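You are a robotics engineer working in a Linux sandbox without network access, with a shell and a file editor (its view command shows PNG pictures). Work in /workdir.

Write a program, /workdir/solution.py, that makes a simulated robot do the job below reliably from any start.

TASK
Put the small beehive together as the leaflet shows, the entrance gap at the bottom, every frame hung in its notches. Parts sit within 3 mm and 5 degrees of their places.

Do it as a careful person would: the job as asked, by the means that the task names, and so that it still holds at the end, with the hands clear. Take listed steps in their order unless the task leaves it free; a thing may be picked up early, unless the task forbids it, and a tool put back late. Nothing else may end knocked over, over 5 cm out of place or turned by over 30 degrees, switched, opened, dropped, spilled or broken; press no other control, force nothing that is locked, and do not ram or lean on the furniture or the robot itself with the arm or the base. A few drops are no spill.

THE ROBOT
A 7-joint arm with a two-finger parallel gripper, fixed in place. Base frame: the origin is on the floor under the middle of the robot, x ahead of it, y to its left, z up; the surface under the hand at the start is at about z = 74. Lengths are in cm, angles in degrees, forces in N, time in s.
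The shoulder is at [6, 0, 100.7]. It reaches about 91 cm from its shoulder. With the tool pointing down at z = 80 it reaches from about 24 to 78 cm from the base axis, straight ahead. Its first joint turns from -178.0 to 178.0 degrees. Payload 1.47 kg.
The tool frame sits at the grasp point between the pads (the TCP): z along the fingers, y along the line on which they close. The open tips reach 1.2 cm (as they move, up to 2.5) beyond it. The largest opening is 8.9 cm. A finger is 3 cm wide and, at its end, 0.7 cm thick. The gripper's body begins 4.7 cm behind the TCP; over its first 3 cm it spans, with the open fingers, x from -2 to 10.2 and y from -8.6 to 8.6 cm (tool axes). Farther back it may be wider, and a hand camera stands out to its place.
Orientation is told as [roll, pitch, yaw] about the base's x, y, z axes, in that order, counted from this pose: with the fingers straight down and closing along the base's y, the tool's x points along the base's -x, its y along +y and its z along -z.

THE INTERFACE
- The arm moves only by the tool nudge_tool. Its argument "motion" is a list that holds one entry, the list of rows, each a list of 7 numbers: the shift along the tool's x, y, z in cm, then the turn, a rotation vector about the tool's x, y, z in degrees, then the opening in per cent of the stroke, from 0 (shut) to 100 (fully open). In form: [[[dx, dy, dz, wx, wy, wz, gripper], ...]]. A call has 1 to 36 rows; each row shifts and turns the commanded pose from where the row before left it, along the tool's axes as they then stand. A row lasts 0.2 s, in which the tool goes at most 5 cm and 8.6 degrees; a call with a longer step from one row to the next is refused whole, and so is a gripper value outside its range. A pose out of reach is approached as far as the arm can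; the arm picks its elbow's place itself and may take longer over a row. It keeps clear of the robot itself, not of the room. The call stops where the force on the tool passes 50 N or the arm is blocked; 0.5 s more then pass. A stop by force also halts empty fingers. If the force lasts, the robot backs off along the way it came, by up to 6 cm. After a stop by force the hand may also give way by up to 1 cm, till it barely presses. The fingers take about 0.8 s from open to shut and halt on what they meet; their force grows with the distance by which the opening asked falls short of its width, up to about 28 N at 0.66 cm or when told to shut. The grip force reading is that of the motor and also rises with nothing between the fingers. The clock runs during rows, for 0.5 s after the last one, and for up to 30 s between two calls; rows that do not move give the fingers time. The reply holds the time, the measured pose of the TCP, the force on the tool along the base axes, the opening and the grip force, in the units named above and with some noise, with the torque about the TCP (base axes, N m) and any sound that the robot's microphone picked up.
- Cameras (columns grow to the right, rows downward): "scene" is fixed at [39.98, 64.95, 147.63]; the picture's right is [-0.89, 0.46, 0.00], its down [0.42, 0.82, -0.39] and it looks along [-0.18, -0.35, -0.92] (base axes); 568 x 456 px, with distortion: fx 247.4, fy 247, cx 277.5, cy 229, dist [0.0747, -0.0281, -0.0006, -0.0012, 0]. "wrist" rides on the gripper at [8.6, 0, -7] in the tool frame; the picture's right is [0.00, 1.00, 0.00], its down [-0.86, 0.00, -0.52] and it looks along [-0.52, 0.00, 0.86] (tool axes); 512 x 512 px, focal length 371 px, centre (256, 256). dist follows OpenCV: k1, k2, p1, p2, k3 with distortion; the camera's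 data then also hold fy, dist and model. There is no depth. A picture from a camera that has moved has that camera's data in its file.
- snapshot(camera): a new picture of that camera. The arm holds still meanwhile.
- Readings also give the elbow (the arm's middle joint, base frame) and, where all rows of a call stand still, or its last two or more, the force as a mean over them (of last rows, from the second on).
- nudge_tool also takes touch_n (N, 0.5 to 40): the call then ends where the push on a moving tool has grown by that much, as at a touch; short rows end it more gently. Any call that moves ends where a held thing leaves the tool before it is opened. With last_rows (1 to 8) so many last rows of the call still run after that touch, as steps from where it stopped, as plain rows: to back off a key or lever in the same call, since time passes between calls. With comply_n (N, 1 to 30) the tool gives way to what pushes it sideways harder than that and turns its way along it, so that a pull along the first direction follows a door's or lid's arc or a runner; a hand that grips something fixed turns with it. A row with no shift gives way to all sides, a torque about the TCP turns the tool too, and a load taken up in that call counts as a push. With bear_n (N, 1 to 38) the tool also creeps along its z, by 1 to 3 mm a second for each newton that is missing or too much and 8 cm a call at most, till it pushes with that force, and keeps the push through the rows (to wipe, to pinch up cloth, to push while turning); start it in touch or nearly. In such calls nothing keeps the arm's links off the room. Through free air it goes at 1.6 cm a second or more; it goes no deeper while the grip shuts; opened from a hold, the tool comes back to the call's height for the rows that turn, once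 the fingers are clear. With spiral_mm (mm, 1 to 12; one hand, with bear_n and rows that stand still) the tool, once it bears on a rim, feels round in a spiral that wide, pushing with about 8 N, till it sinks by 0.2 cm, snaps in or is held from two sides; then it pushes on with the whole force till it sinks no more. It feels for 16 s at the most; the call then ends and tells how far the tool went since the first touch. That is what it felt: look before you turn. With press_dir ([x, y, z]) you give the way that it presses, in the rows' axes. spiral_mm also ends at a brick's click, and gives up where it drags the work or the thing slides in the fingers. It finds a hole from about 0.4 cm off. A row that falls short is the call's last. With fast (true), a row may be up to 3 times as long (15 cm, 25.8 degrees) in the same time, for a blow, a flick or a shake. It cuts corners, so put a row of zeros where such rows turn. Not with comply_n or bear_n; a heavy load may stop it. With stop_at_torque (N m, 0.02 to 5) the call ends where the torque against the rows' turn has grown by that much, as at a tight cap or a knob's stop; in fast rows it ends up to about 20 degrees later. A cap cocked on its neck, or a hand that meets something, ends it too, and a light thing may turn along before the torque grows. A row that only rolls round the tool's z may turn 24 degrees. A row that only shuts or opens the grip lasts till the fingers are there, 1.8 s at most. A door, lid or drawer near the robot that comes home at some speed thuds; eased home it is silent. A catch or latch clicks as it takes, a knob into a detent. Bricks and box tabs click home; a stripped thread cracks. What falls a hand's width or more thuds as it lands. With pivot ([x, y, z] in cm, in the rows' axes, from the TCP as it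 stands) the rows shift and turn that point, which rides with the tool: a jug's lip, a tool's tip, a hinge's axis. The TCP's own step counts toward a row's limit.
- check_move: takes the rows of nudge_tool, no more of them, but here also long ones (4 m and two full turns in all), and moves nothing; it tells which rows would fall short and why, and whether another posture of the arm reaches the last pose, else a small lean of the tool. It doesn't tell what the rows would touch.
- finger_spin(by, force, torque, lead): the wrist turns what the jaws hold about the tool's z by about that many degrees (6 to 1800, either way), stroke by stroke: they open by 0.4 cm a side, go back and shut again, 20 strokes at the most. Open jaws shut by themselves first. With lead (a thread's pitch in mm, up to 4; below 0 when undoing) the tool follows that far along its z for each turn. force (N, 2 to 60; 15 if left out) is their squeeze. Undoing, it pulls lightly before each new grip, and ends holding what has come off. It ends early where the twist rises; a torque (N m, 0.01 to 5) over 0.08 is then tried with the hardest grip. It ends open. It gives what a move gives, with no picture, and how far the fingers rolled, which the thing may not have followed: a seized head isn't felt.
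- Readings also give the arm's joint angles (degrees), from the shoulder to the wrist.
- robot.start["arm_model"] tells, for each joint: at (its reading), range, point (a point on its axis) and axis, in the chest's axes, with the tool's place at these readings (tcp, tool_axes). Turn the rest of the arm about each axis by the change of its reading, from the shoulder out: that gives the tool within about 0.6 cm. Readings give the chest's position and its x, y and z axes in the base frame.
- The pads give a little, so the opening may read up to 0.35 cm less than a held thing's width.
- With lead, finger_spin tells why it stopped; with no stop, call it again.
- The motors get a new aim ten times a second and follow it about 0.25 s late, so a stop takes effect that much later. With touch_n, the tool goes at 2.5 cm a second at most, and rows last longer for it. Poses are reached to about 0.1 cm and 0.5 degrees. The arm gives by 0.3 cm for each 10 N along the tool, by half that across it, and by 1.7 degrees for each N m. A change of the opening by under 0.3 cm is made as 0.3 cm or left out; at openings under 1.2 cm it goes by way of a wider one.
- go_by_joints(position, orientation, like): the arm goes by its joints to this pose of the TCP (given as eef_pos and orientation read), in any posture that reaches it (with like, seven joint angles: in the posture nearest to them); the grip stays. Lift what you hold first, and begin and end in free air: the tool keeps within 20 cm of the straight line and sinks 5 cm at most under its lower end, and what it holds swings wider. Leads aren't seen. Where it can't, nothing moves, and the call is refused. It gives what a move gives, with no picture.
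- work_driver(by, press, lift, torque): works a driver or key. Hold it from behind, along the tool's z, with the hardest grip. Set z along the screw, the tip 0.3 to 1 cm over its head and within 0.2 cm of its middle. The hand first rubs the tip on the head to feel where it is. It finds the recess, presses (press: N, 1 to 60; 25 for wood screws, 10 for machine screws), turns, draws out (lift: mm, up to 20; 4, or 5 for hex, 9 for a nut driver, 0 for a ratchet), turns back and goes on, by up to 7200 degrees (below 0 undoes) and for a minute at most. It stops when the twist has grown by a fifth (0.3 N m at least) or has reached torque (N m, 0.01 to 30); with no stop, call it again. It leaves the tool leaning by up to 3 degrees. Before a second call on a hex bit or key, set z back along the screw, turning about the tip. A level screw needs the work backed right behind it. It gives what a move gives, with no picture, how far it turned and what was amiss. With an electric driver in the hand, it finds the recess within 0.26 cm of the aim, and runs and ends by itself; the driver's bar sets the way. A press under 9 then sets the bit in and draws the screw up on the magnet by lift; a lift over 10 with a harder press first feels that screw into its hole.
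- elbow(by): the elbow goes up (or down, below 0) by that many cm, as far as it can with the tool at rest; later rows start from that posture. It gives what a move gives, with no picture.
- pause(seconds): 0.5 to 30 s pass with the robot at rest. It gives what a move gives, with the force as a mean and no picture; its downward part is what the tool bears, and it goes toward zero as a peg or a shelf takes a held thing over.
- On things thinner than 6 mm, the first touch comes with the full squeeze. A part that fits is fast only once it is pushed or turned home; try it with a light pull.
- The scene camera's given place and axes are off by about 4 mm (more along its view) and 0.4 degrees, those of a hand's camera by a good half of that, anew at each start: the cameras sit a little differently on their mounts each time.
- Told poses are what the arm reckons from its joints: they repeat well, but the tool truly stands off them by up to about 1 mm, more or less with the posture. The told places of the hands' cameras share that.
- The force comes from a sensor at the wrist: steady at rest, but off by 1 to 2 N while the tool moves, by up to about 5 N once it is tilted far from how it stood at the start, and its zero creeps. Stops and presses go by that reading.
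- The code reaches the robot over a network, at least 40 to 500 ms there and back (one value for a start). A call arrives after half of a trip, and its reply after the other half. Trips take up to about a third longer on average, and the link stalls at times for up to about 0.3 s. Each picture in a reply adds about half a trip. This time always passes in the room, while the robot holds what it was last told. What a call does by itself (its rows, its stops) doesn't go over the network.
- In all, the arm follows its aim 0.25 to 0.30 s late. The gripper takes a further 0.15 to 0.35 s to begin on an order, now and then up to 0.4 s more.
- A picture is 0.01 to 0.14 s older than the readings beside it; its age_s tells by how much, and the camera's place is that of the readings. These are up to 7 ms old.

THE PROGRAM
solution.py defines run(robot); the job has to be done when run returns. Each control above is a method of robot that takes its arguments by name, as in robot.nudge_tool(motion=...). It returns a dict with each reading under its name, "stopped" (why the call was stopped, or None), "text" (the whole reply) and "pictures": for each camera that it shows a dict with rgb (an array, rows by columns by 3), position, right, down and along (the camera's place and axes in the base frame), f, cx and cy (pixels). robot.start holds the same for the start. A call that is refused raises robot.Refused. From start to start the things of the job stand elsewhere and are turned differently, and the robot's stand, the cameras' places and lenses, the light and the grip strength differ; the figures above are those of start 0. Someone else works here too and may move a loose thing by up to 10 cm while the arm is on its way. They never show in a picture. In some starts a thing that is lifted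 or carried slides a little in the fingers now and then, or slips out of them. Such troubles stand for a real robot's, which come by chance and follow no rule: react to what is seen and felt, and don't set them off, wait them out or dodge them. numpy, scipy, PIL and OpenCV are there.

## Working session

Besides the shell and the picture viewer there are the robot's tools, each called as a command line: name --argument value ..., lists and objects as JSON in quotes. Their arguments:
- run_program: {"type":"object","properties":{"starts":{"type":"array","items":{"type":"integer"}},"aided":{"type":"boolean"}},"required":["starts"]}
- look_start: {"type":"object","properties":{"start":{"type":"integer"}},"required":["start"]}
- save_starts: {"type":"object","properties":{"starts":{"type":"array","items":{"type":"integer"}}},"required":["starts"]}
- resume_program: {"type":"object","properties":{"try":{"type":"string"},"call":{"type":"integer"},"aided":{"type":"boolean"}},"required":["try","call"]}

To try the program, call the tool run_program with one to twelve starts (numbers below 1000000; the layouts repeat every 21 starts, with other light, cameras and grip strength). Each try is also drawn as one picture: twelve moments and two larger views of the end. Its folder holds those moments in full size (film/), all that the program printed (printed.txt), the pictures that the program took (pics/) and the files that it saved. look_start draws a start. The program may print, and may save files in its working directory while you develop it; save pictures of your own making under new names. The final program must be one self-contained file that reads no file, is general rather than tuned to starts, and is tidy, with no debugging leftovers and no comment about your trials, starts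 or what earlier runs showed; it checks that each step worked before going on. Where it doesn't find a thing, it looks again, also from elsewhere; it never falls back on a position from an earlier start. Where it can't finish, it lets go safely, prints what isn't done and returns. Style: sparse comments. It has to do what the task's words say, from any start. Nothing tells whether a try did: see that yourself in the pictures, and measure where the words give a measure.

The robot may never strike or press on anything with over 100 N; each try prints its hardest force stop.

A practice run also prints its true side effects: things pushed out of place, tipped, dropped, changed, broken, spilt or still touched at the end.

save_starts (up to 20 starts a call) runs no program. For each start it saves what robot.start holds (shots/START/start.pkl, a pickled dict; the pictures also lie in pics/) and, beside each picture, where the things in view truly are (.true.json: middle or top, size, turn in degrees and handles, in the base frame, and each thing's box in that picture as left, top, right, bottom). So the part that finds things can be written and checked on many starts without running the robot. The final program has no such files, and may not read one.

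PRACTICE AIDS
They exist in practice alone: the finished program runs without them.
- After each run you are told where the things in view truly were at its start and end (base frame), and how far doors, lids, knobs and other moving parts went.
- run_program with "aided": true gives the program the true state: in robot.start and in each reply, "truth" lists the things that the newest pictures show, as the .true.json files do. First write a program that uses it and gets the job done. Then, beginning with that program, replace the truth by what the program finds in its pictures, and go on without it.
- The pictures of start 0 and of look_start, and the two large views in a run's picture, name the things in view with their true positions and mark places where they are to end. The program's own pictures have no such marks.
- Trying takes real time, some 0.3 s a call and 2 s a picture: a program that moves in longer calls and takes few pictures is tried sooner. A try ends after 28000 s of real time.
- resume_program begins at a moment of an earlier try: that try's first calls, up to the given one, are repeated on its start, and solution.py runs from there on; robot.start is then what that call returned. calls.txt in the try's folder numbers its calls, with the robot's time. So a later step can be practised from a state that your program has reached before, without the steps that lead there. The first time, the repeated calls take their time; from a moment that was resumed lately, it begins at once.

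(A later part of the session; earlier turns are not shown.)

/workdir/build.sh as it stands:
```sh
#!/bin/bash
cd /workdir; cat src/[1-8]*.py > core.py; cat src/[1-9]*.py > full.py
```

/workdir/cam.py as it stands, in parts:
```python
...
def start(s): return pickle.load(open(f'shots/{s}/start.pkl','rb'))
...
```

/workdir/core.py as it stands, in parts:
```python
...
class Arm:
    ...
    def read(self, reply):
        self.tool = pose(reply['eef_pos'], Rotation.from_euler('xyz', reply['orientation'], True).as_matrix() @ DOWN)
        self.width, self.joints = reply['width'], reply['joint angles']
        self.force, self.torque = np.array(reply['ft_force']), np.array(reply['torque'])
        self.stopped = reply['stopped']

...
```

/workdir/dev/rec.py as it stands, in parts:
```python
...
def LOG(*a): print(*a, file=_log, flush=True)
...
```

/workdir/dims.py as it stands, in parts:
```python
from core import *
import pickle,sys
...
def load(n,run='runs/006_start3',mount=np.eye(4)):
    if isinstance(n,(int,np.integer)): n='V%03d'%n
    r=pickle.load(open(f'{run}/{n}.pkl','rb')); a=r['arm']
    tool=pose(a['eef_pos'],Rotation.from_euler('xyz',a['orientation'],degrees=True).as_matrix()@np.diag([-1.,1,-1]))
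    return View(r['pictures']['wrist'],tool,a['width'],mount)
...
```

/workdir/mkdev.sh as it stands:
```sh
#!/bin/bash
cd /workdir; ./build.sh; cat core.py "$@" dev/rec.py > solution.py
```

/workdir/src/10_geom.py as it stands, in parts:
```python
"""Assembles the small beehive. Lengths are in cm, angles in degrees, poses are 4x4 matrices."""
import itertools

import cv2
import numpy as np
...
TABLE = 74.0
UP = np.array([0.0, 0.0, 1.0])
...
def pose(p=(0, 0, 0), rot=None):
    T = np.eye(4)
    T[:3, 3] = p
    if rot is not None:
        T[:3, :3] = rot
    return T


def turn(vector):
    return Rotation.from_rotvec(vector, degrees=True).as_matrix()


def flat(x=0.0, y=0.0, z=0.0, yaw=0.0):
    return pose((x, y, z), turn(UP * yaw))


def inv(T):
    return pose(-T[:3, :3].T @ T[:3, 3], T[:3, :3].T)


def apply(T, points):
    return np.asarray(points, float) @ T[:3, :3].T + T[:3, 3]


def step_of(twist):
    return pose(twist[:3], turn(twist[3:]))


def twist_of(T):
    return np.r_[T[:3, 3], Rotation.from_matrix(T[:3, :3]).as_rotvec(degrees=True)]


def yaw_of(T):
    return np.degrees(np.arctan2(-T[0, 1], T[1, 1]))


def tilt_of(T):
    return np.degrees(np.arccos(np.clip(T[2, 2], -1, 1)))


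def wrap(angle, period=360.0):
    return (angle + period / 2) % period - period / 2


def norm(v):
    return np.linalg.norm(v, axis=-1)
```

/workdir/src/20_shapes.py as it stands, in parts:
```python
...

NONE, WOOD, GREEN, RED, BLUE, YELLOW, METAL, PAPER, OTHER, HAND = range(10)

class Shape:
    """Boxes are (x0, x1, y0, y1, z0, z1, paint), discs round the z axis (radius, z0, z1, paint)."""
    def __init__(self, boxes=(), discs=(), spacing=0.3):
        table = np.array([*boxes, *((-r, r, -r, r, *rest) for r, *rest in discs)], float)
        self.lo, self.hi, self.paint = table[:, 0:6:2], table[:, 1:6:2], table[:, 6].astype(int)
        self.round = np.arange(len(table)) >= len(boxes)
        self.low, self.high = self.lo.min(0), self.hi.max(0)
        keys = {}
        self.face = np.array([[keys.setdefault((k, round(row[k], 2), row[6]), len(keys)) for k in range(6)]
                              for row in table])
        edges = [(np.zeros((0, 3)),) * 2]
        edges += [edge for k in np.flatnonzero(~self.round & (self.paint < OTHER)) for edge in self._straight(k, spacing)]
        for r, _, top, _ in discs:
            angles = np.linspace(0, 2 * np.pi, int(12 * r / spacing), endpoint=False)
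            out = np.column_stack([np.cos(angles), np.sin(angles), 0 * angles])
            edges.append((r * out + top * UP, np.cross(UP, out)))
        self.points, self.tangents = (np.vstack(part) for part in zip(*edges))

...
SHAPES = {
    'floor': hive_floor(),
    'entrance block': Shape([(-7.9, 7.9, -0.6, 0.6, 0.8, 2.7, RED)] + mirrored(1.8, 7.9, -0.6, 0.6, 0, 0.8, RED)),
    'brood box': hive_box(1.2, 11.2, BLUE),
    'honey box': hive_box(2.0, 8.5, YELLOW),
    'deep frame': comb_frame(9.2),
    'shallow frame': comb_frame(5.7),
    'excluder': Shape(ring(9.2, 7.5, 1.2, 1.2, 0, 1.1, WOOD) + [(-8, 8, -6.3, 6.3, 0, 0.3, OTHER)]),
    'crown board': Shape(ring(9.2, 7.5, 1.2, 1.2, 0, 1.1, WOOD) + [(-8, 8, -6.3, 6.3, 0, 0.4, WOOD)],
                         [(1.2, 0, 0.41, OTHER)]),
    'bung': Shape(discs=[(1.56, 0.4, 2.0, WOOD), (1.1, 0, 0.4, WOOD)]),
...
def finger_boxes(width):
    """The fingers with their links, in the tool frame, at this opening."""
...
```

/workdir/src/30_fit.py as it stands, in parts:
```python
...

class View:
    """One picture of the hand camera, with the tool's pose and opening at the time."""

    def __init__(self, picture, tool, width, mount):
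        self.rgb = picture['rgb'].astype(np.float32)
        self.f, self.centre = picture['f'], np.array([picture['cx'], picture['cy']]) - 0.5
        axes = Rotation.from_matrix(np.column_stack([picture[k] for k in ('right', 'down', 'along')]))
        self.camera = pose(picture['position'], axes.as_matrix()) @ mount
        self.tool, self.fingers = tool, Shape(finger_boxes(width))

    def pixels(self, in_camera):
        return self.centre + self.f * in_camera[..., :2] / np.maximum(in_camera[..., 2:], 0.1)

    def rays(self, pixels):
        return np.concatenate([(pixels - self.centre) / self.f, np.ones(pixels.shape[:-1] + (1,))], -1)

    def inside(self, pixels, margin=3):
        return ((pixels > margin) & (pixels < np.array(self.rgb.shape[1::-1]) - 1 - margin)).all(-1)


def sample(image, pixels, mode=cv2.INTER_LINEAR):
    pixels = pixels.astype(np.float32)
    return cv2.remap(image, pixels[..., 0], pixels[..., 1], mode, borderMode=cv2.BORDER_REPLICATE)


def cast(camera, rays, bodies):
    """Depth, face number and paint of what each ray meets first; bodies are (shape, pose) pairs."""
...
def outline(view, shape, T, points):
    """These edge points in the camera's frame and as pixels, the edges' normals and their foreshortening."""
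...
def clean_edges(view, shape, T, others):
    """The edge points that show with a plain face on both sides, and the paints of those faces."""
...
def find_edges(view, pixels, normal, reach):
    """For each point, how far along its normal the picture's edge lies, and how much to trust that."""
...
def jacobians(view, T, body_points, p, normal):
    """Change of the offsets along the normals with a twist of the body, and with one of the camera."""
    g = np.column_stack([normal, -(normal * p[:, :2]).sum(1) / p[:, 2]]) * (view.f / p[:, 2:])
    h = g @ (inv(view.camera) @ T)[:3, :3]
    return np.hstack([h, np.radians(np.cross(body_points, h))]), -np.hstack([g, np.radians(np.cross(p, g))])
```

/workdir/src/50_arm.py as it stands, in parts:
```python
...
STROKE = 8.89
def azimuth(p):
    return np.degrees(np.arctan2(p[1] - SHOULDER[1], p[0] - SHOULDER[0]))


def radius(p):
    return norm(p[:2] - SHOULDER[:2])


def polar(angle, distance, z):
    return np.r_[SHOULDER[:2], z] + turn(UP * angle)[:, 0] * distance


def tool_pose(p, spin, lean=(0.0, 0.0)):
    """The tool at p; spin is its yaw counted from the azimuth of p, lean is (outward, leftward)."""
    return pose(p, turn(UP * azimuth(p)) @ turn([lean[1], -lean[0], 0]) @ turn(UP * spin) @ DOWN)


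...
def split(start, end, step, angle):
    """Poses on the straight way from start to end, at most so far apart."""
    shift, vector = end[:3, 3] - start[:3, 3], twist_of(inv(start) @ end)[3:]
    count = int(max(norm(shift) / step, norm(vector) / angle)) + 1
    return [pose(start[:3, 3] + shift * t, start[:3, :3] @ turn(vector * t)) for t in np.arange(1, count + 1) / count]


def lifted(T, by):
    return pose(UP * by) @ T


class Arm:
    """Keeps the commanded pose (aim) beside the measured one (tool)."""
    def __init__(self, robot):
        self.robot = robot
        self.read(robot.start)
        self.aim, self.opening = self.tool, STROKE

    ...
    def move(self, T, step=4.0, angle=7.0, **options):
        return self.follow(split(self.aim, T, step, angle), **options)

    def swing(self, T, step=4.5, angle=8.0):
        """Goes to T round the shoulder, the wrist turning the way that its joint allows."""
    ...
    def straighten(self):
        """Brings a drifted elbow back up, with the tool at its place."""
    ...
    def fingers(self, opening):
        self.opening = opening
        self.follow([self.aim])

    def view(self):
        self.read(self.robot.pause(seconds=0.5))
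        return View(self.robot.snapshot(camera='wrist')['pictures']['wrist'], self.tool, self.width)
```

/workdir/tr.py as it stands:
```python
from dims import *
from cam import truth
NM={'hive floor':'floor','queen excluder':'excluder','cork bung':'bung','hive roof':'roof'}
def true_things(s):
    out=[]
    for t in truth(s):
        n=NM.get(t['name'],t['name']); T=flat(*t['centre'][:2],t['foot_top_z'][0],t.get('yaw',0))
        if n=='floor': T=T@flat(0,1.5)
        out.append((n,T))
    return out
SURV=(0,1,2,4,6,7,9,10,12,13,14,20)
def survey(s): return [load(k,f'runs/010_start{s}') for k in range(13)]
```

```bash
cd /workdir; python - <<'EOF'
s=open('src/20_shapes.py').read()
s=s.replace("NONE, WOOD, GREEN, RED, BLUE, YELLOW, METAL, PAPER, OTHER, HAND = range(10)","NONE, WOOD, GREEN, RED, BLUE, YELLOW, WHITE, MESH, OTHER, HAND = range(10)")
s=s.replace("(self.paint < OTHER)","(self.paint < MESH)").replace("0, 0.3, OTHER)","0, 0.3, MESH)").replace("METAL","WHITE").replace("PAPER","WHITE").replace("(1.2, 0, 0.41, OTHER)","(1.2, 0, 0.41, OTHER)")
open('src/20_shapes.py','w').write(s)
s=open('src/30_fit.py').read()
s=s.replace("""        self.tool, self.fingers = tool, Shape(finger_boxes(width))
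""","""        self.tool, self.fingers = tool, Shape(finger_boxes(width))
        self.soft, self.level = cv2.GaussianBlur(self.rgb, (0, 0), 1), np.median(self.rgb.max(2))
""")
s+='''def ramp(value, start, end):
    return np.clip((value - start) / (end - start), 0, 1)


def likeness(view, pixels):
    """How much the picture looks like each paint at these pixels, by paint."""
    hue, vivid, value = np.moveaxis(cv2.cvtColor(sample(view.soft, pixels), cv2.COLOR_RGB2HSV), -1, 0)
    warm = ramp(hue, 80, 65)
    wood = ramp(hue, 27, 35) * warm * np.maximum(ramp(vivid, 0.15, 0.3), ramp(value, 235, 250))
    return {WOOD: wood, MESH: 1 - wood,
            YELLOW: wood * ramp(hue, 38, 46),
            GREEN: ramp(hue, 60, 85) * ramp(hue, 190, 175) * ramp(vivid, 0.05, 0.15),
            BLUE: ramp(hue, 180, 195) * ramp(hue, 250, 235) * ramp(vivid, 0.15, 0.3),
            RED: ramp(np.abs(wrap(hue - 2)), 16, 10) * ramp(vivid, 0.25, 0.4),
            WHITE: ramp(vivid, 0.3, 0.2) * ramp(value / view.level, 0.4, 0.7)}


def colour_match(views, shape, T, others):
    """The share of the shape's visible faces that has the right colour."""
    corners = apply(T, list(itertools.product(*zip(shape.low, shape.high))))
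    scores = [np.zeros(0)]
    for view in views:
        box = np.clip(view.pixels(apply(inv(view.camera), corners)), 0, view.centre * 2)
        pixels = np.stack(np.meshgrid(*np.linspace(box.min(0), box.max(0), 24).T), -1).reshape(1, -1, 2)
        _, face, paint = cast(view.camera, view.rays(pixels[0]), [(shape, T), (view.fingers, view.tool), *others])
        scores += [like[0, (face // 1000 == 0) & (paint == key)] for key, like in likeness(view, pixels).items()]
    scores = np.concatenate(scores)
    return scores.sum() / (len(scores) + 1)


def match_edges(view, shape, T, edges, reach):
    p, pixels, normal, _ = outline(view, shape, T, edges)
    return (*find_edges(view, pixels, normal, reach), *jacobians(view, T, shape.points[edges], p, normal))


def robust_step(J, offsets, weights, spread, drift, reach):
    """The step that best explains the offsets, given a prior of that spread from which we stand off by drift."""
    step, prior = np.zeros(J.shape[1]), np.asarray(spread, float) ** -2.0
    for scale in np.geomspace(reach / 2, 0.5, 8):
        w = weights / (1 + ((offsets - J @ step) / scale) ** 2) ** 2
        information = J.T @ (J * w[:, None]) + np.diag(prior)
        step = np.linalg.solve(information, J.T @ (w * offsets) - prior * drift)
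    return step, information


@dataclass
class Fit:
    T: np.ndarray
    support: float = 0.0
    count: int = 0
    doubt: np.ndarray = None


def fit(views, shape, start, others, spread, reaches=(6, 4, 2.5, 2.5)):
    """Moves the shape onto the pictures' edges; support is the share of its edges that they then show."""
    T = start
    for number, reach in enumerate(reaches):
        if number in (0, len(reaches) - 1):
            visible = [(view, clean_edges(view, shape, T, others)[0]) for view in views]
        parts = [match_edges(view, shape, T, edges, reach) for view, edges in visible if len(edges) > 5]
        if not parts:
            return Fit(start)
        offsets, weights, J, _ = (np.concatenate(part) for part in zip(*parts))
        step, information = robust_step(J, offsets, weights, spread, twist_of(inv(start) @ T), reach)
        T = T @ step_of(step)
    support = np.mean(weights * (np.abs(offsets - J @ step) < 1.0))
    return Fit(T, support, len(offsets), np.sqrt(np.diag(np.linalg.inv(information))))


'''
open('src/30_fit.py','w').write(s)
s=open('src/10_geom.py').read()
s=s.replace("import itertools\n","import itertools\nfrom dataclasses import dataclass\n")
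open('src/10_geom.py','w').write(s)
EOF
cat > src/40_find.py <<'EOF'
# ---------------------------------------------------------------- finding things

CELL = 0.4
RESTING = (5, 5, 0.05, 0.02, 0.02, 20)


@dataclass(eq=False)
class Thing:
    kind: str
    T: np.ndarray
    placed: bool = False

    @property
    def shape(self):
        return SHAPES[self.kind]


def bodies(things):
    return [(thing.shape, thing.T) for thing in things]


def oriented_edges(image, floor):
    """Edge directions as doubled-angle vectors, whose length saturates above the floor."""
    gx, gy = (cv2.Sobel(image, cv2.CV_32F, *order).reshape(*image.shape[:2], -1) for order in ((1, 0), (0, 1)))
    xx, yy, xy = (gx * gx).sum(2), (gy * gy).sum(2), (gx * gy).sum(2)
    return np.dstack([xx - yy, 2 * xy]) / (xx + yy + floor ** 2)[..., None]


def plane_map(views, grid, z, paint):
    """What the views agree on in the level plane at z: likeness to the paint, and edges."""
    total, count = np.zeros(grid.shape[:2] + (3,), np.float32), np.full(grid.shape[:2], 0.3, np.float32)
    points = np.dstack([grid, np.full(grid.shape[:2], z)])
    for view in views:
        p = apply(inv(view.camera), points)
        pixels = view.pixels(p)
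        seen = view.inside(pixels) & (p[..., 2] > 5)
        if not seen.any():
            continue
        box = np.s_[tuple(slice(k.min(), k.max() + 1) for k in np.nonzero(seen))]
        pixels = pixels[box]
        seen = seen[box] & (sample(view.clear, pixels / 8) > 0.99)
        image = sample(view.soft, pixels)
        edges = oriented_edges(image, 0.6 * (image.mean(2) + 40))
        total[box] += seen[..., None] * np.dstack([likeness(view, pixels)[paint], edges])
        count[box] += seen
    return total / count[..., None]


@functools.cache
def templates(kind, tilt, height, paint):
    """The shape's faces at that height as seen from above, for every few degrees of yaw."""
    shape, rest = SHAPES[kind], pose(rot=turn(tilt))
    size = int(norm(np.maximum(-shape.low, shape.high)[:2] if kind != 'leaflet' else [21]) / CELL) + 4
    axis = np.arange(-3 * size - 1, 3 * size + 2) * CELL / 3
    rays = np.dstack([*np.meshgrid(axis, -axis), np.full((len(axis),) * 2, 1e4)]) / 1e4
    depth, _, paints = cast(pose(1e4 * UP, turn([180, 0, 0])), rays.reshape(-1, 3), [(shape, rest)])
    z, paints = (1e4 - depth).reshape(len(axis), -1), paints.reshape(len(axis), -1)
    face = (np.abs(z - height) < (0.6 if kind == 'leaflet' else 0.2)) & (paints != NONE)
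    own = (np.abs(z - height) < 1) & (paints == paint)
    round_it = cv2.dilate(own.astype(np.uint8), np.ones((13, 13))).astype(bool) & (paints != paint)
    layers = np.dstack([own / own.sum() - round_it / round_it.sum(), face]).astype(np.float32)
    result = []
    for yaw in range(0, {'bung': 1, 'floor': 360, 'leaflet': 360}.get(kind, 180), 4):
        spun = cv2.warpAffine(layers, cv2.getRotationMatrix2D((3 * size + 1,) * 2, -yaw, 1), layers.shape[:2])
        small = cv2.resize(spun, (2 * size + 1,) * 2, interpolation=cv2.INTER_AREA)
        edges = oriented_edges(small[..., 1].copy(), 2.0)
        result.append((yaw, np.dstack([9 * small[..., 0], edges / norm(edges).sum()]).astype(np.float32)))
    return size, result


def candidates(views, area, kind, tilt, lift, height, paint, most):
    """Likely poses of such a thing in the area, resting tilted so with its origin lift over the table."""
    size, turned = templates(kind, tilt, height, paint)
    axes = (np.arange(low - size * CELL, high + size * CELL, CELL) for low, high in zip(*area))
    grid = np.dstack(np.meshgrid(*axes))
    features = plane_map(views, grid, TABLE + lift + height, paint)
    scores = np.array([cv2.matchTemplate(features, template, cv2.TM_CCORR) for _, template in turned])
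    best = scores.max(0)
    peaks = np.argwhere(best == cv2.dilate(best, np.ones((7, 7))))
    peaks = sorted(peaks, key=lambda k: -best[tuple(k)])[:most]
    return [(best[i, j], flat(*grid[i + size, j + size], TABLE + lift, turned[scores[:, i, j].argmax()][0])
             @ pose(rot=turn(tilt))) for i, j in peaks]


LEVEL = (0, 0, 0)
# How each kind may rest: tilt, lift, and the height and paint of its most telling faces.
RESTS = {
    'leaflet': [((59, 0, 0), 0.4, 0.6, WHITE)],
    'brood box': [(LEVEL, 0, 11.2, BLUE)],
    'honey box': [(LEVEL, 0, 8.5, YELLOW)],
    'floor': [(LEVEL, 0, 4.0, GREEN)],
    'roof': [(LEVEL, 0, 4.2, WHITE)],
    'deep frame': [(LEVEL, 0.6, 9.2, WOOD), (LEVEL, 0, 9.2, WOOD)],
    'shallow frame': [(LEVEL, 0.6, 5.7, WOOD), (LEVEL, 0, 5.7, WOOD)],
    'crown board': [(LEVEL, 0, 1.1, WOOD)],
    'excluder': [(LEVEL, 0, 1.1, WOOD)],
    'entrance block': [(LEVEL, 0, 2.7, RED)],
    'bung': [(LEVEL, 0, 2.0, WOOD)],
}


EOF
python - <<'EOF'
s=open('/workdir/src/30_fit.py').read()
s=s.replace("""np.median(self.rgb.max(2))
""","""np.median(self.rgb.max(2))
        coarse = np.dstack(np.meshgrid(*(np.arange(0.0, n + 8, 8) for n in self.rgb.shape[1::-1])))
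        hit = cast(self.camera, self.rays(coarse).reshape(-1, 3), [(self.fingers, tool)])[2]
        self.clear = (hit == NONE).reshape(coarse.shape[:2]).astype(np.float32)
""")
open('/workdir/src/30_fit.py','w').write(s)
s=open('/workdir/src/10_geom.py').read()
s=s.replace("import itertools\n","import functools\nimport itertools\n")
open('/workdir/src/10_geom.py','w').write(s)
EOF
./build.sh; cat > t5.py <<'EOF'
from tr import *
import time
for s in map(int,sys.argv[1:]):
    V=survey(s); Tg=true_things(s); area=((-5,-75),(100,85))
    print('== start',s)
    for kind,rests in RESTS.items():
        t=time.time(); L=[]
        for r in rests[:1]:
            for sc,T in candidates(V,area,kind,*r,8 if 'frame' in kind else 3):
                f=fit(V,SHAPES[kind],T,[],RESTING if kind!='leaflet' else (5,5,5,3,3,5)); c=colour_match(V,SHAPES[kind],f.T,[])
                d=[(norm(f.T[:2,3]-U[:2,3]),wrap(yaw_of(f.T)-yaw_of(U),180)) for n,U in Tg if n==kind]
                L.append('%.2f/%.2f/%.2f%s'%(sc,f.support,c,('*%.2f,%.1f'%min(d) if min(d)[0]<2 else '') if d else str(f.T[:3,3].round(1))+'%.0f'%tilt_of(f.T)))
        print(kind[:7],'%.1fs'%(time.time()-t),'  '.join(L))
EOF
python t5.py 0 13 1
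```

```text
== start 0
leaflet 1.7s 1.31/0.73/0.88[63.  55.  73.7]60  0.56/0.49/0.68[95.8 45.4 74.8]59  0.56/0.28/0.25[78.3  7.4 73.8]59
brood b 1.7s 0.97/0.69/0.87*0.32,-0.7  0.38/0.44/0.12  0.35/0.27/0.33
honey b 1.7s 1.01/0.82/0.82*0.28,0.0  0.49/0.40/0.15  0.39/0.30/0.36
floor 2.1s 1.17/0.71/0.94*0.28,0.2  0.88/0.51/0.81  0.87/0.61/0.79
roof 1.2s 1.39/0.77/0.94[90.2  6.9 73.9]0  0.54/0.42/0.33[ 9.9 59.3 74. ]0  0.52/0.51/0.38[ 8.4 61.3 74. ]0
deep fr 1.5s 1.32/0.78/0.97*0.17,-0.3  1.25/0.65/0.96*0.13,-0.2  1.22/0.67/0.94*0.17,-0.2  1.22/0.71/0.94*0.22,-0.2  1.15/0.71/0.93*0.16,-0.3  0.89/0.43/0.79  0.88/0.50/0.79  0.87/0.44/0.77
shallow 1.4s 1.26/0.77/0.96*0.16,-0.7  1.22/0.80/0.95*0.32,-0.7  1.21/0.81/0.95*0.35,-0.7  1.20/0.71/0.95*0.23,-0.7  1.20/0.70/0.95*0.39,-0.7  0.88/0.54/0.84  0.88/0.26/0.99  0.86/0.49/0.99
crown b 1.2s 1.32/0.77/0.96*0.41,-0.4  1.11/0.35/0.85  0.88/0.79/0.34
exclude 1.1s 1.26/0.83/0.93*0.27,-0.1  0.98/0.68/0.35  0.62/0.38/0.77
entranc 1.2s 1.15/0.80/0.97*0.34,-0.5  0.73/0.74/0.00  0.64/0.53/0.00
bung 0.3s 1.31/0.51/0.97[18.6 50.9 74. ]0  0.61/0.78/0.21[67.9 68.2 74. ]0  0.60/0.76/0.26[69.2 66.8 74. ]0
== start 13
leaflet 1.5s 1.08/0.72/0.85[80.5 30.9 74.5]57  1.03/0.58/0.83[78.9 32.6 74.7]53  0.75/0.49/0.38[81.2  1.1 74. ]60
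brood b 1.5s 0.99/0.76/0.77*0.31,-0.2  0.45/0.40/0.10  0.29/0.27/0.23
honey b 1.5s 1.13/0.73/0.66*0.26,0.1  0.41/0.37/0.06  0.37/0.23/0.27
floor 1.8s 1.25/0.73/0.90*0.34,-0.2  0.95/0.47/0.76  0.91/0.50/0.77
roof 1.1s 1.29/0.81/0.80[93.9 -0.5 74.1]0  0.70/0.22/0.55[ 79.  -15.8  74. ]0  0.68/0.44/0.54[18.7 51.7 74. ]0
deep fr 1.3s 1.29/0.68/0.89*0.13,-0.7  1.26/0.77/0.80*0.40,-0.1  1.26/0.58/0.82*0.24,-0.7  1.20/0.86/0.83*0.40,-0.4  1.13/0.71/0.89*0.57,-0.6  0.87/0.50/0.72  0.86/0.43/0.67  0.84/0.36/0.91
shallow 1.3s 1.36/0.73/0.86*0.29,-0.5  1.32/0.83/0.86*0.26,-0.8  1.31/0.61/0.86*0.27,0.2  1.30/0.66/0.87*0.23,-0.6  1.26/0.73/0.86*0.28,-0.2  0.87/0.51/0.97  0.83/0.37/0.58  0.82/0.43/0.77
crown b 1.0s 1.23/0.74/0.82*0.23,-0.6  1.05/0.42/0.85  0.88/0.79/0.26
exclude 1.1s 1.38/0.82/0.93*0.31,-0.4  0.93/0.73/0.40  0.67/0.46/0.61
entranc 1.3s 1.13/0.94/0.99*0.35,0.1  0.68/0.48/0.00  0.68/0.55/0.00
bung 0.3s 1.44/0.63/0.84[35.8 56.4 74. ]0  0.59/0.42/0.78[  2.2 -53.2  74. ]0  0.57/0.35/0.99[68.1 16.4 74. ]0
== start 1
leaflet 1.4s 1.21/0.86/0.91[64.4 48.7 74.6]60  0.76/0.52/0.43[84.3 83.1 76.2]59  0.73/0.68/0.48[93.  75.6 75.2]59
brood b 1.5s 1.12/0.80/0.86*0.24,0.3  0.46/0.35/0.11  0.39/0.46/0.59
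honey b 1.6s 1.21/0.84/0.77*0.20,-0.6  0.44/0.29/0.07  0.37/0.24/0.33
floor 1.9s 1.32/0.85/0.92*0.30,0.2  0.87/0.52/0.75  0.87/0.45/0.77
roof 1.1s 1.17/0.77/0.95[89.4 12.9 74.2]0  0.64/0.43/0.45[ 3.9 57.3 74. ]0  0.47/0.19/0.71[60.7 64.5 74. ]0
deep fr 1.3s 1.27/0.77/0.95*0.35,-0.4  1.24/0.55/0.96*0.23,-0.3  1.22/0.73/0.94*0.36,0.3  1.21/0.75/0.86*0.34,-0.2  1.16/0.68/0.99*0.31,0.5  0.98/0.64/0.80  0.93/0.35/0.93  0.92/0.60/0.84
shallow 1.3s 1.39/0.68/0.97*0.11,0.6  1.37/0.67/0.97*0.11,0.4  1.33/0.64/0.96*0.23,0.3  1.31/0.85/0.97*0.32,-0.0  1.30/0.54/0.97*0.14,0.4  0.95/0.46/0.54  0.94/0.30/0.64  0.88/0.44/0.98
crown b 1.2s 1.25/0.90/0.92*0.08,-0.5  0.96/0.33/0.76  0.86/0.79/0.31
exclude 1.1s 1.35/0.88/0.96*0.29,0.1  1.02/0.89/0.38  0.65/0.36/0.70
entranc 1.2s 1.14/0.88/1.00*0.24,-0.3  0.69/0.69/0.00  0.68/0.43/0.00
bung 0.3s 1.50/0.81/0.93[12.  71.4 74. ]0  0.66/0.42/0.83[44.3 53.8 74. ]0  0.54/0.38/0.79[59.1 48.7 74. ]0
```

```bash
cd /workdir
python - <<'EOF'
s=open('/workdir/src/30_fit.py').read()
s=s.rstrip('\n')+'''


def sweep(view, shape, T, others, moves):
    """Of these moves of the shape (in the base frame), the pose that lies best on the picture's edges."""
    edges, _ = clean_edges(view, shape, T, others)
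    if len(edges) < 10:
        return T
    edges = edges[::len(edges) // 250 + 1]
    normal = outline(view, shape, T, edges)[2]
    doubled = np.column_stack([normal[:, 0] ** 2 - normal[:, 1] ** 2, 2 * normal[:, 0] * normal[:, 1]])
    image = cv2.GaussianBlur(view.rgb, (0, 0), 1.5)
    field = cv2.GaussianBlur(oriented_edges(image, 0.25 * (image.mean(2) + 40)), (0, 0), 1.5)
    local = inv(view.camera) @ moves @ T
    pixels = view.pixels(shape.points[edges] @ local[:, :3, :3].transpose(0, 2, 1) + local[:, None, :3, 3])
    scores = np.maximum((sample(field, pixels) * doubled).sum(2), 0) * view.inside(pixels)
    return moves[scores.sum(1).argmax()] @ T


def mount_error(views, bodies):
    """How the camera sits off its told place, from things that stand still in all the views."""
    poses, error = [T for _, T in bodies], np.eye(4)
    told = [view.camera for view in views]
    visible = [(view, k, clean_edges(view, *bodies[k], bodies[:k] + bodies[k + 1:])[0][::2])
               for view in views for k in range(len(bodies))]
    for reach in (6, 4, 3, 2.5):
        parts = []
        for view, k, edges in visible:
            if len(edges) > 5:
                offsets, weights, of_body, of_camera = match_edges(view, bodies[k][0], poses[k], edges, reach)
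                J = np.zeros((len(edges), 6 + 6 * len(bodies)))
                J[:, :6], J[:, 6 + 6 * k:12 + 6 * k] = of_camera, of_body
                parts.append((J, offsets, weights))
        drift = np.concatenate([twist_of(error)] + [twist_of(inv(a) @ b) for (_, a), b in zip(bodies, poses)])
        step, _ = robust_step(*map(np.concatenate, zip(*parts)), (0.3,) * 6 + RESTING * len(bodies), drift, reach)
        error = error @ step_of(step[:6])
        poses = [T @ step_of(twist) for T, twist in zip(poses, step[6:].reshape(-1, 6))]
        for view, camera in zip(views, told):
            view.camera = camera @ error
    return error


'''
s=s.replace('''class View:''','''RESTING = (5, 5, 0.05, 0.02, 0.02, 20)


class View:''',1)
s=s.replace('''def ramp(''','''def oriented_edges(image, floor):
    """Edge directions as doubled-angle vectors, whose length saturates above the floor."""
    gx, gy = (cv2.Sobel(image, cv2.CV_32F, *order).reshape(*image.shape[:2], -1) for order in ((1, 0), (0, 1)))
    xx, yy, xy = (gx * gx).sum(2), (gy * gy).sum(2), (gx * gy).sum(2)
    return np.dstack([xx - yy, 2 * xy]) / (xx + yy + floor ** 2)[..., None]


def ramp(''',1)
open('/workdir/src/30_fit.py','w').write(s)
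s=open('/workdir/src/40_find.py').read()
a=s.index('def oriented_edges'); b=s.index('def plane_map')
s=s[:a]+s[b:]
s=s.replace("RESTING = (5, 5, 0.05, 0.02, 0.02, 20)\n","")
s=s.rstrip('\n')+'''


def footprint(thing):
    corners = apply(thing.T, list(itertools.product(*zip(thing.shape.low, thing.shape.high))))
    return cv2.convexHull(corners[:, :2].astype(np.float32))


def overlap(a, b):
    first, second = footprint(a), footprint(b)
    return cv2.intersectConvexConvex(first, second)[0] / min(cv2.contourArea(first), cv2.contourArea(second))


def detect(views, area, kinds, known):
    """Finds as many things of these kinds (a list, with repeats) as it can, apart from the known ones."""
    rated, solid = [], [thing for thing in known if thing.kind != 'rack']
    for kind in dict.fromkeys(kinds):
        for rest in RESTS[kind]:
            for score, T in candidates(views, area, kind, *rest, kinds.count(kind) + (7 if 'frame' in kind else 2)):
                if score < 0.55 or any(overlap(Thing(kind, T), other) > 0.2 for other in solid):
                    continue
                found = fit(views, SHAPES[kind], T, bodies(solid), (5, 5, 5, 3, 3, 5) if kind == 'leaflet' else RESTING)
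                colour = colour_match(views, SHAPES[kind], found.T, bodies(solid))
                if found.support > 0.35 and colour > 0.55:
                    rated.append((score ** 2 * found.support * colour, Thing(kind, found.T)))
    wanted, things = list(kinds), []
    for merit, thing in sorted(rated, key=lambda pair: -pair[0]):
        if thing.kind in wanted and merit > 0.2 and all(overlap(thing, other) < 0.2 for other in things):
            wanted.remove(thing.kind)
            things.append(thing)
            LOG('detect', thing.kind, round(merit, 2), thing.T[:3, 3].round(2), round(yaw_of(thing.T), 1))
    return things


'''
open('/workdir/src/40_find.py','w').write(s)
s=open('/workdir/src/50_arm.py').read()
s=s.replace("self.aim, self.opening = self.tool, STROKE","self.aim, self.opening, self.mount = self.tool, STROKE, np.eye(4)").replace("self.tool, self.width)\n","self.tool, self.width, self.mount)\n")
open('/workdir/src/50_arm.py','w').write(s)
EOF
sed -i 's/^from core import \*/from core import *\nimport core\ncore.LOG=LOG=lambda *a: print(*a) if core.__dict__.get("VERB") else None/' dims.py
cat > dev/survey.py <<'EOF'
def run(robot):
    a=Arm(robot)
    a.move(lifted(a.aim,112-a.aim[2,3]))
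    for i,az in enumerate(np.arange(-66,103,14)):
        r,l=((61,40),(48,30))[i%2]
        a.swing(tool_pose(polar(az,r,120),180,(l,0))); a.straighten(); a.view()
    s=robot.start['pictures']['scene']
    for sp in (180,90):
        p=np.array(s['position'])+np.array(s['along'])*38
        T=tool_pose(polar(azimuth(p),min(radius(p),50),112),sp)
        a.swing(T); a.straighten(); a.fingers(2.3); robot.snapshot(camera='scene')
EOF
./mkdev.sh dev/survey.py; cat > t6.py <<'EOF'
from tr import *
import time,glob
KINDS=list(RESTS)+['deep frame','shallow frame']*4
for run in sys.argv[1:]:
    s=int(run.split('start')[1]); V=[load(k,run) for k in range(13)]; Tg=true_things(s); area=((-5,-75),(100,85))
    t=time.time(); th=detect(V,area,KINDS,[]); t1=time.time()
    e=mount_error(V,bodies([x for x in th if x.kind!='leaflet'])); t2=time.time()
    S=[];D=[]
    for x in th:
        f=fit(V,x.shape,x.T,bodies([y for y in th if y is not x]),RESTING if x.kind!='leaflet' else (5,5,5,3,3,5)); x.T=f.T; S.append(f.support)
        d=[norm(f.T[:3,3]-U[:3,3]) for n,U in Tg if n==x.kind]
        if d: D.append(min(d))
    L=[x for x in th if x.kind=='leaflet'][0]
    print(s,len(th),'%.0f %.0f %.0fs'%(t1-t,t2-t1,time.time()-t2),twist_of(e).round(2),'sup min %.2f'%min(S),'err max %.2f'%max(D),'leaflet z %.2f tilt %.1f'%(L.T[2,3],tilt_of(L.T)))
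    pickle.dump([(x.kind,x.T) for x in th],open(f'lay/{s%21}.pkl','wb'))
EOF
mkdir -p lay; python t6.py runs/010_start*
```

```text
0 19 19 1 3s [-0.07 -0.11 -0.4   0.28  0.17 -0.18] sup min 0.90 err max 0.50 leaflet z 74.14 tilt 60.2
1 19 17 1 3s [-0.04 -0.2   0.05 -0.18 -0.14  0.01] sup min 0.56 err max 0.54 leaflet z 74.53 tilt 60.2
10 18 16 1 2s [-0.18 -0.15  0.2  -0.06 -0.26  0.15] sup min 0.66 err max 33.38 leaflet z 74.56 tilt 60.1
12 19 16 1 3s [-0.03  0.2   0.13  0.12  0.13 -0.04] sup min 0.92 err max 0.22 leaflet z 74.68 tilt 60.0
13 19 17 1 3s [ 0.09  0.15  0.03 -0.05  0.01 -0.26] sup min 0.51 err max 0.58 leaflet z 73.93 tilt 56.8
14 19 18 2 3s [ 0.13  0.08  0.08 -0.1   0.09  0.01] sup min 0.89 err max 0.19 leaflet z 74.47 tilt 60.1
2 19 18 1 3s [-0.07 -0.04  0.06  0.07 -0.25  0.38] sup min 0.72 err max 0.91 leaflet z 74.57 tilt 60.0
20 17 17 1 2s [0.05 0.25 0.26 0.38 0.04 0.01] sup min 0.62 err max 0.43 leaflet z 74.76 tilt 60.4
4 19 17 1 3s [-0.26 -0.14 -0.16 -0.1  -0.18 -0.05] sup min 0.62 err max 0.52 leaflet z 74.40 tilt 60.4
6 18 18 1 2s [ 0.    0.23 -0.01  0.02 -0.42  0.03] sup min 0.61 err max 0.54 leaflet z 74.39 tilt 60.7
7 18 17 1 2s [-0.08  0.16  0.25  0.29 -0.22 -0.02] sup min 0.92 err max 0.26 leaflet z 74.74 tilt 59.8
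9 19 18 1 3s [-0.17  0.02 -0.13  0.12  0.05 -0.36] sup min 0.85 err max 0.20 leaflet z 74.37 tilt 60.8
```

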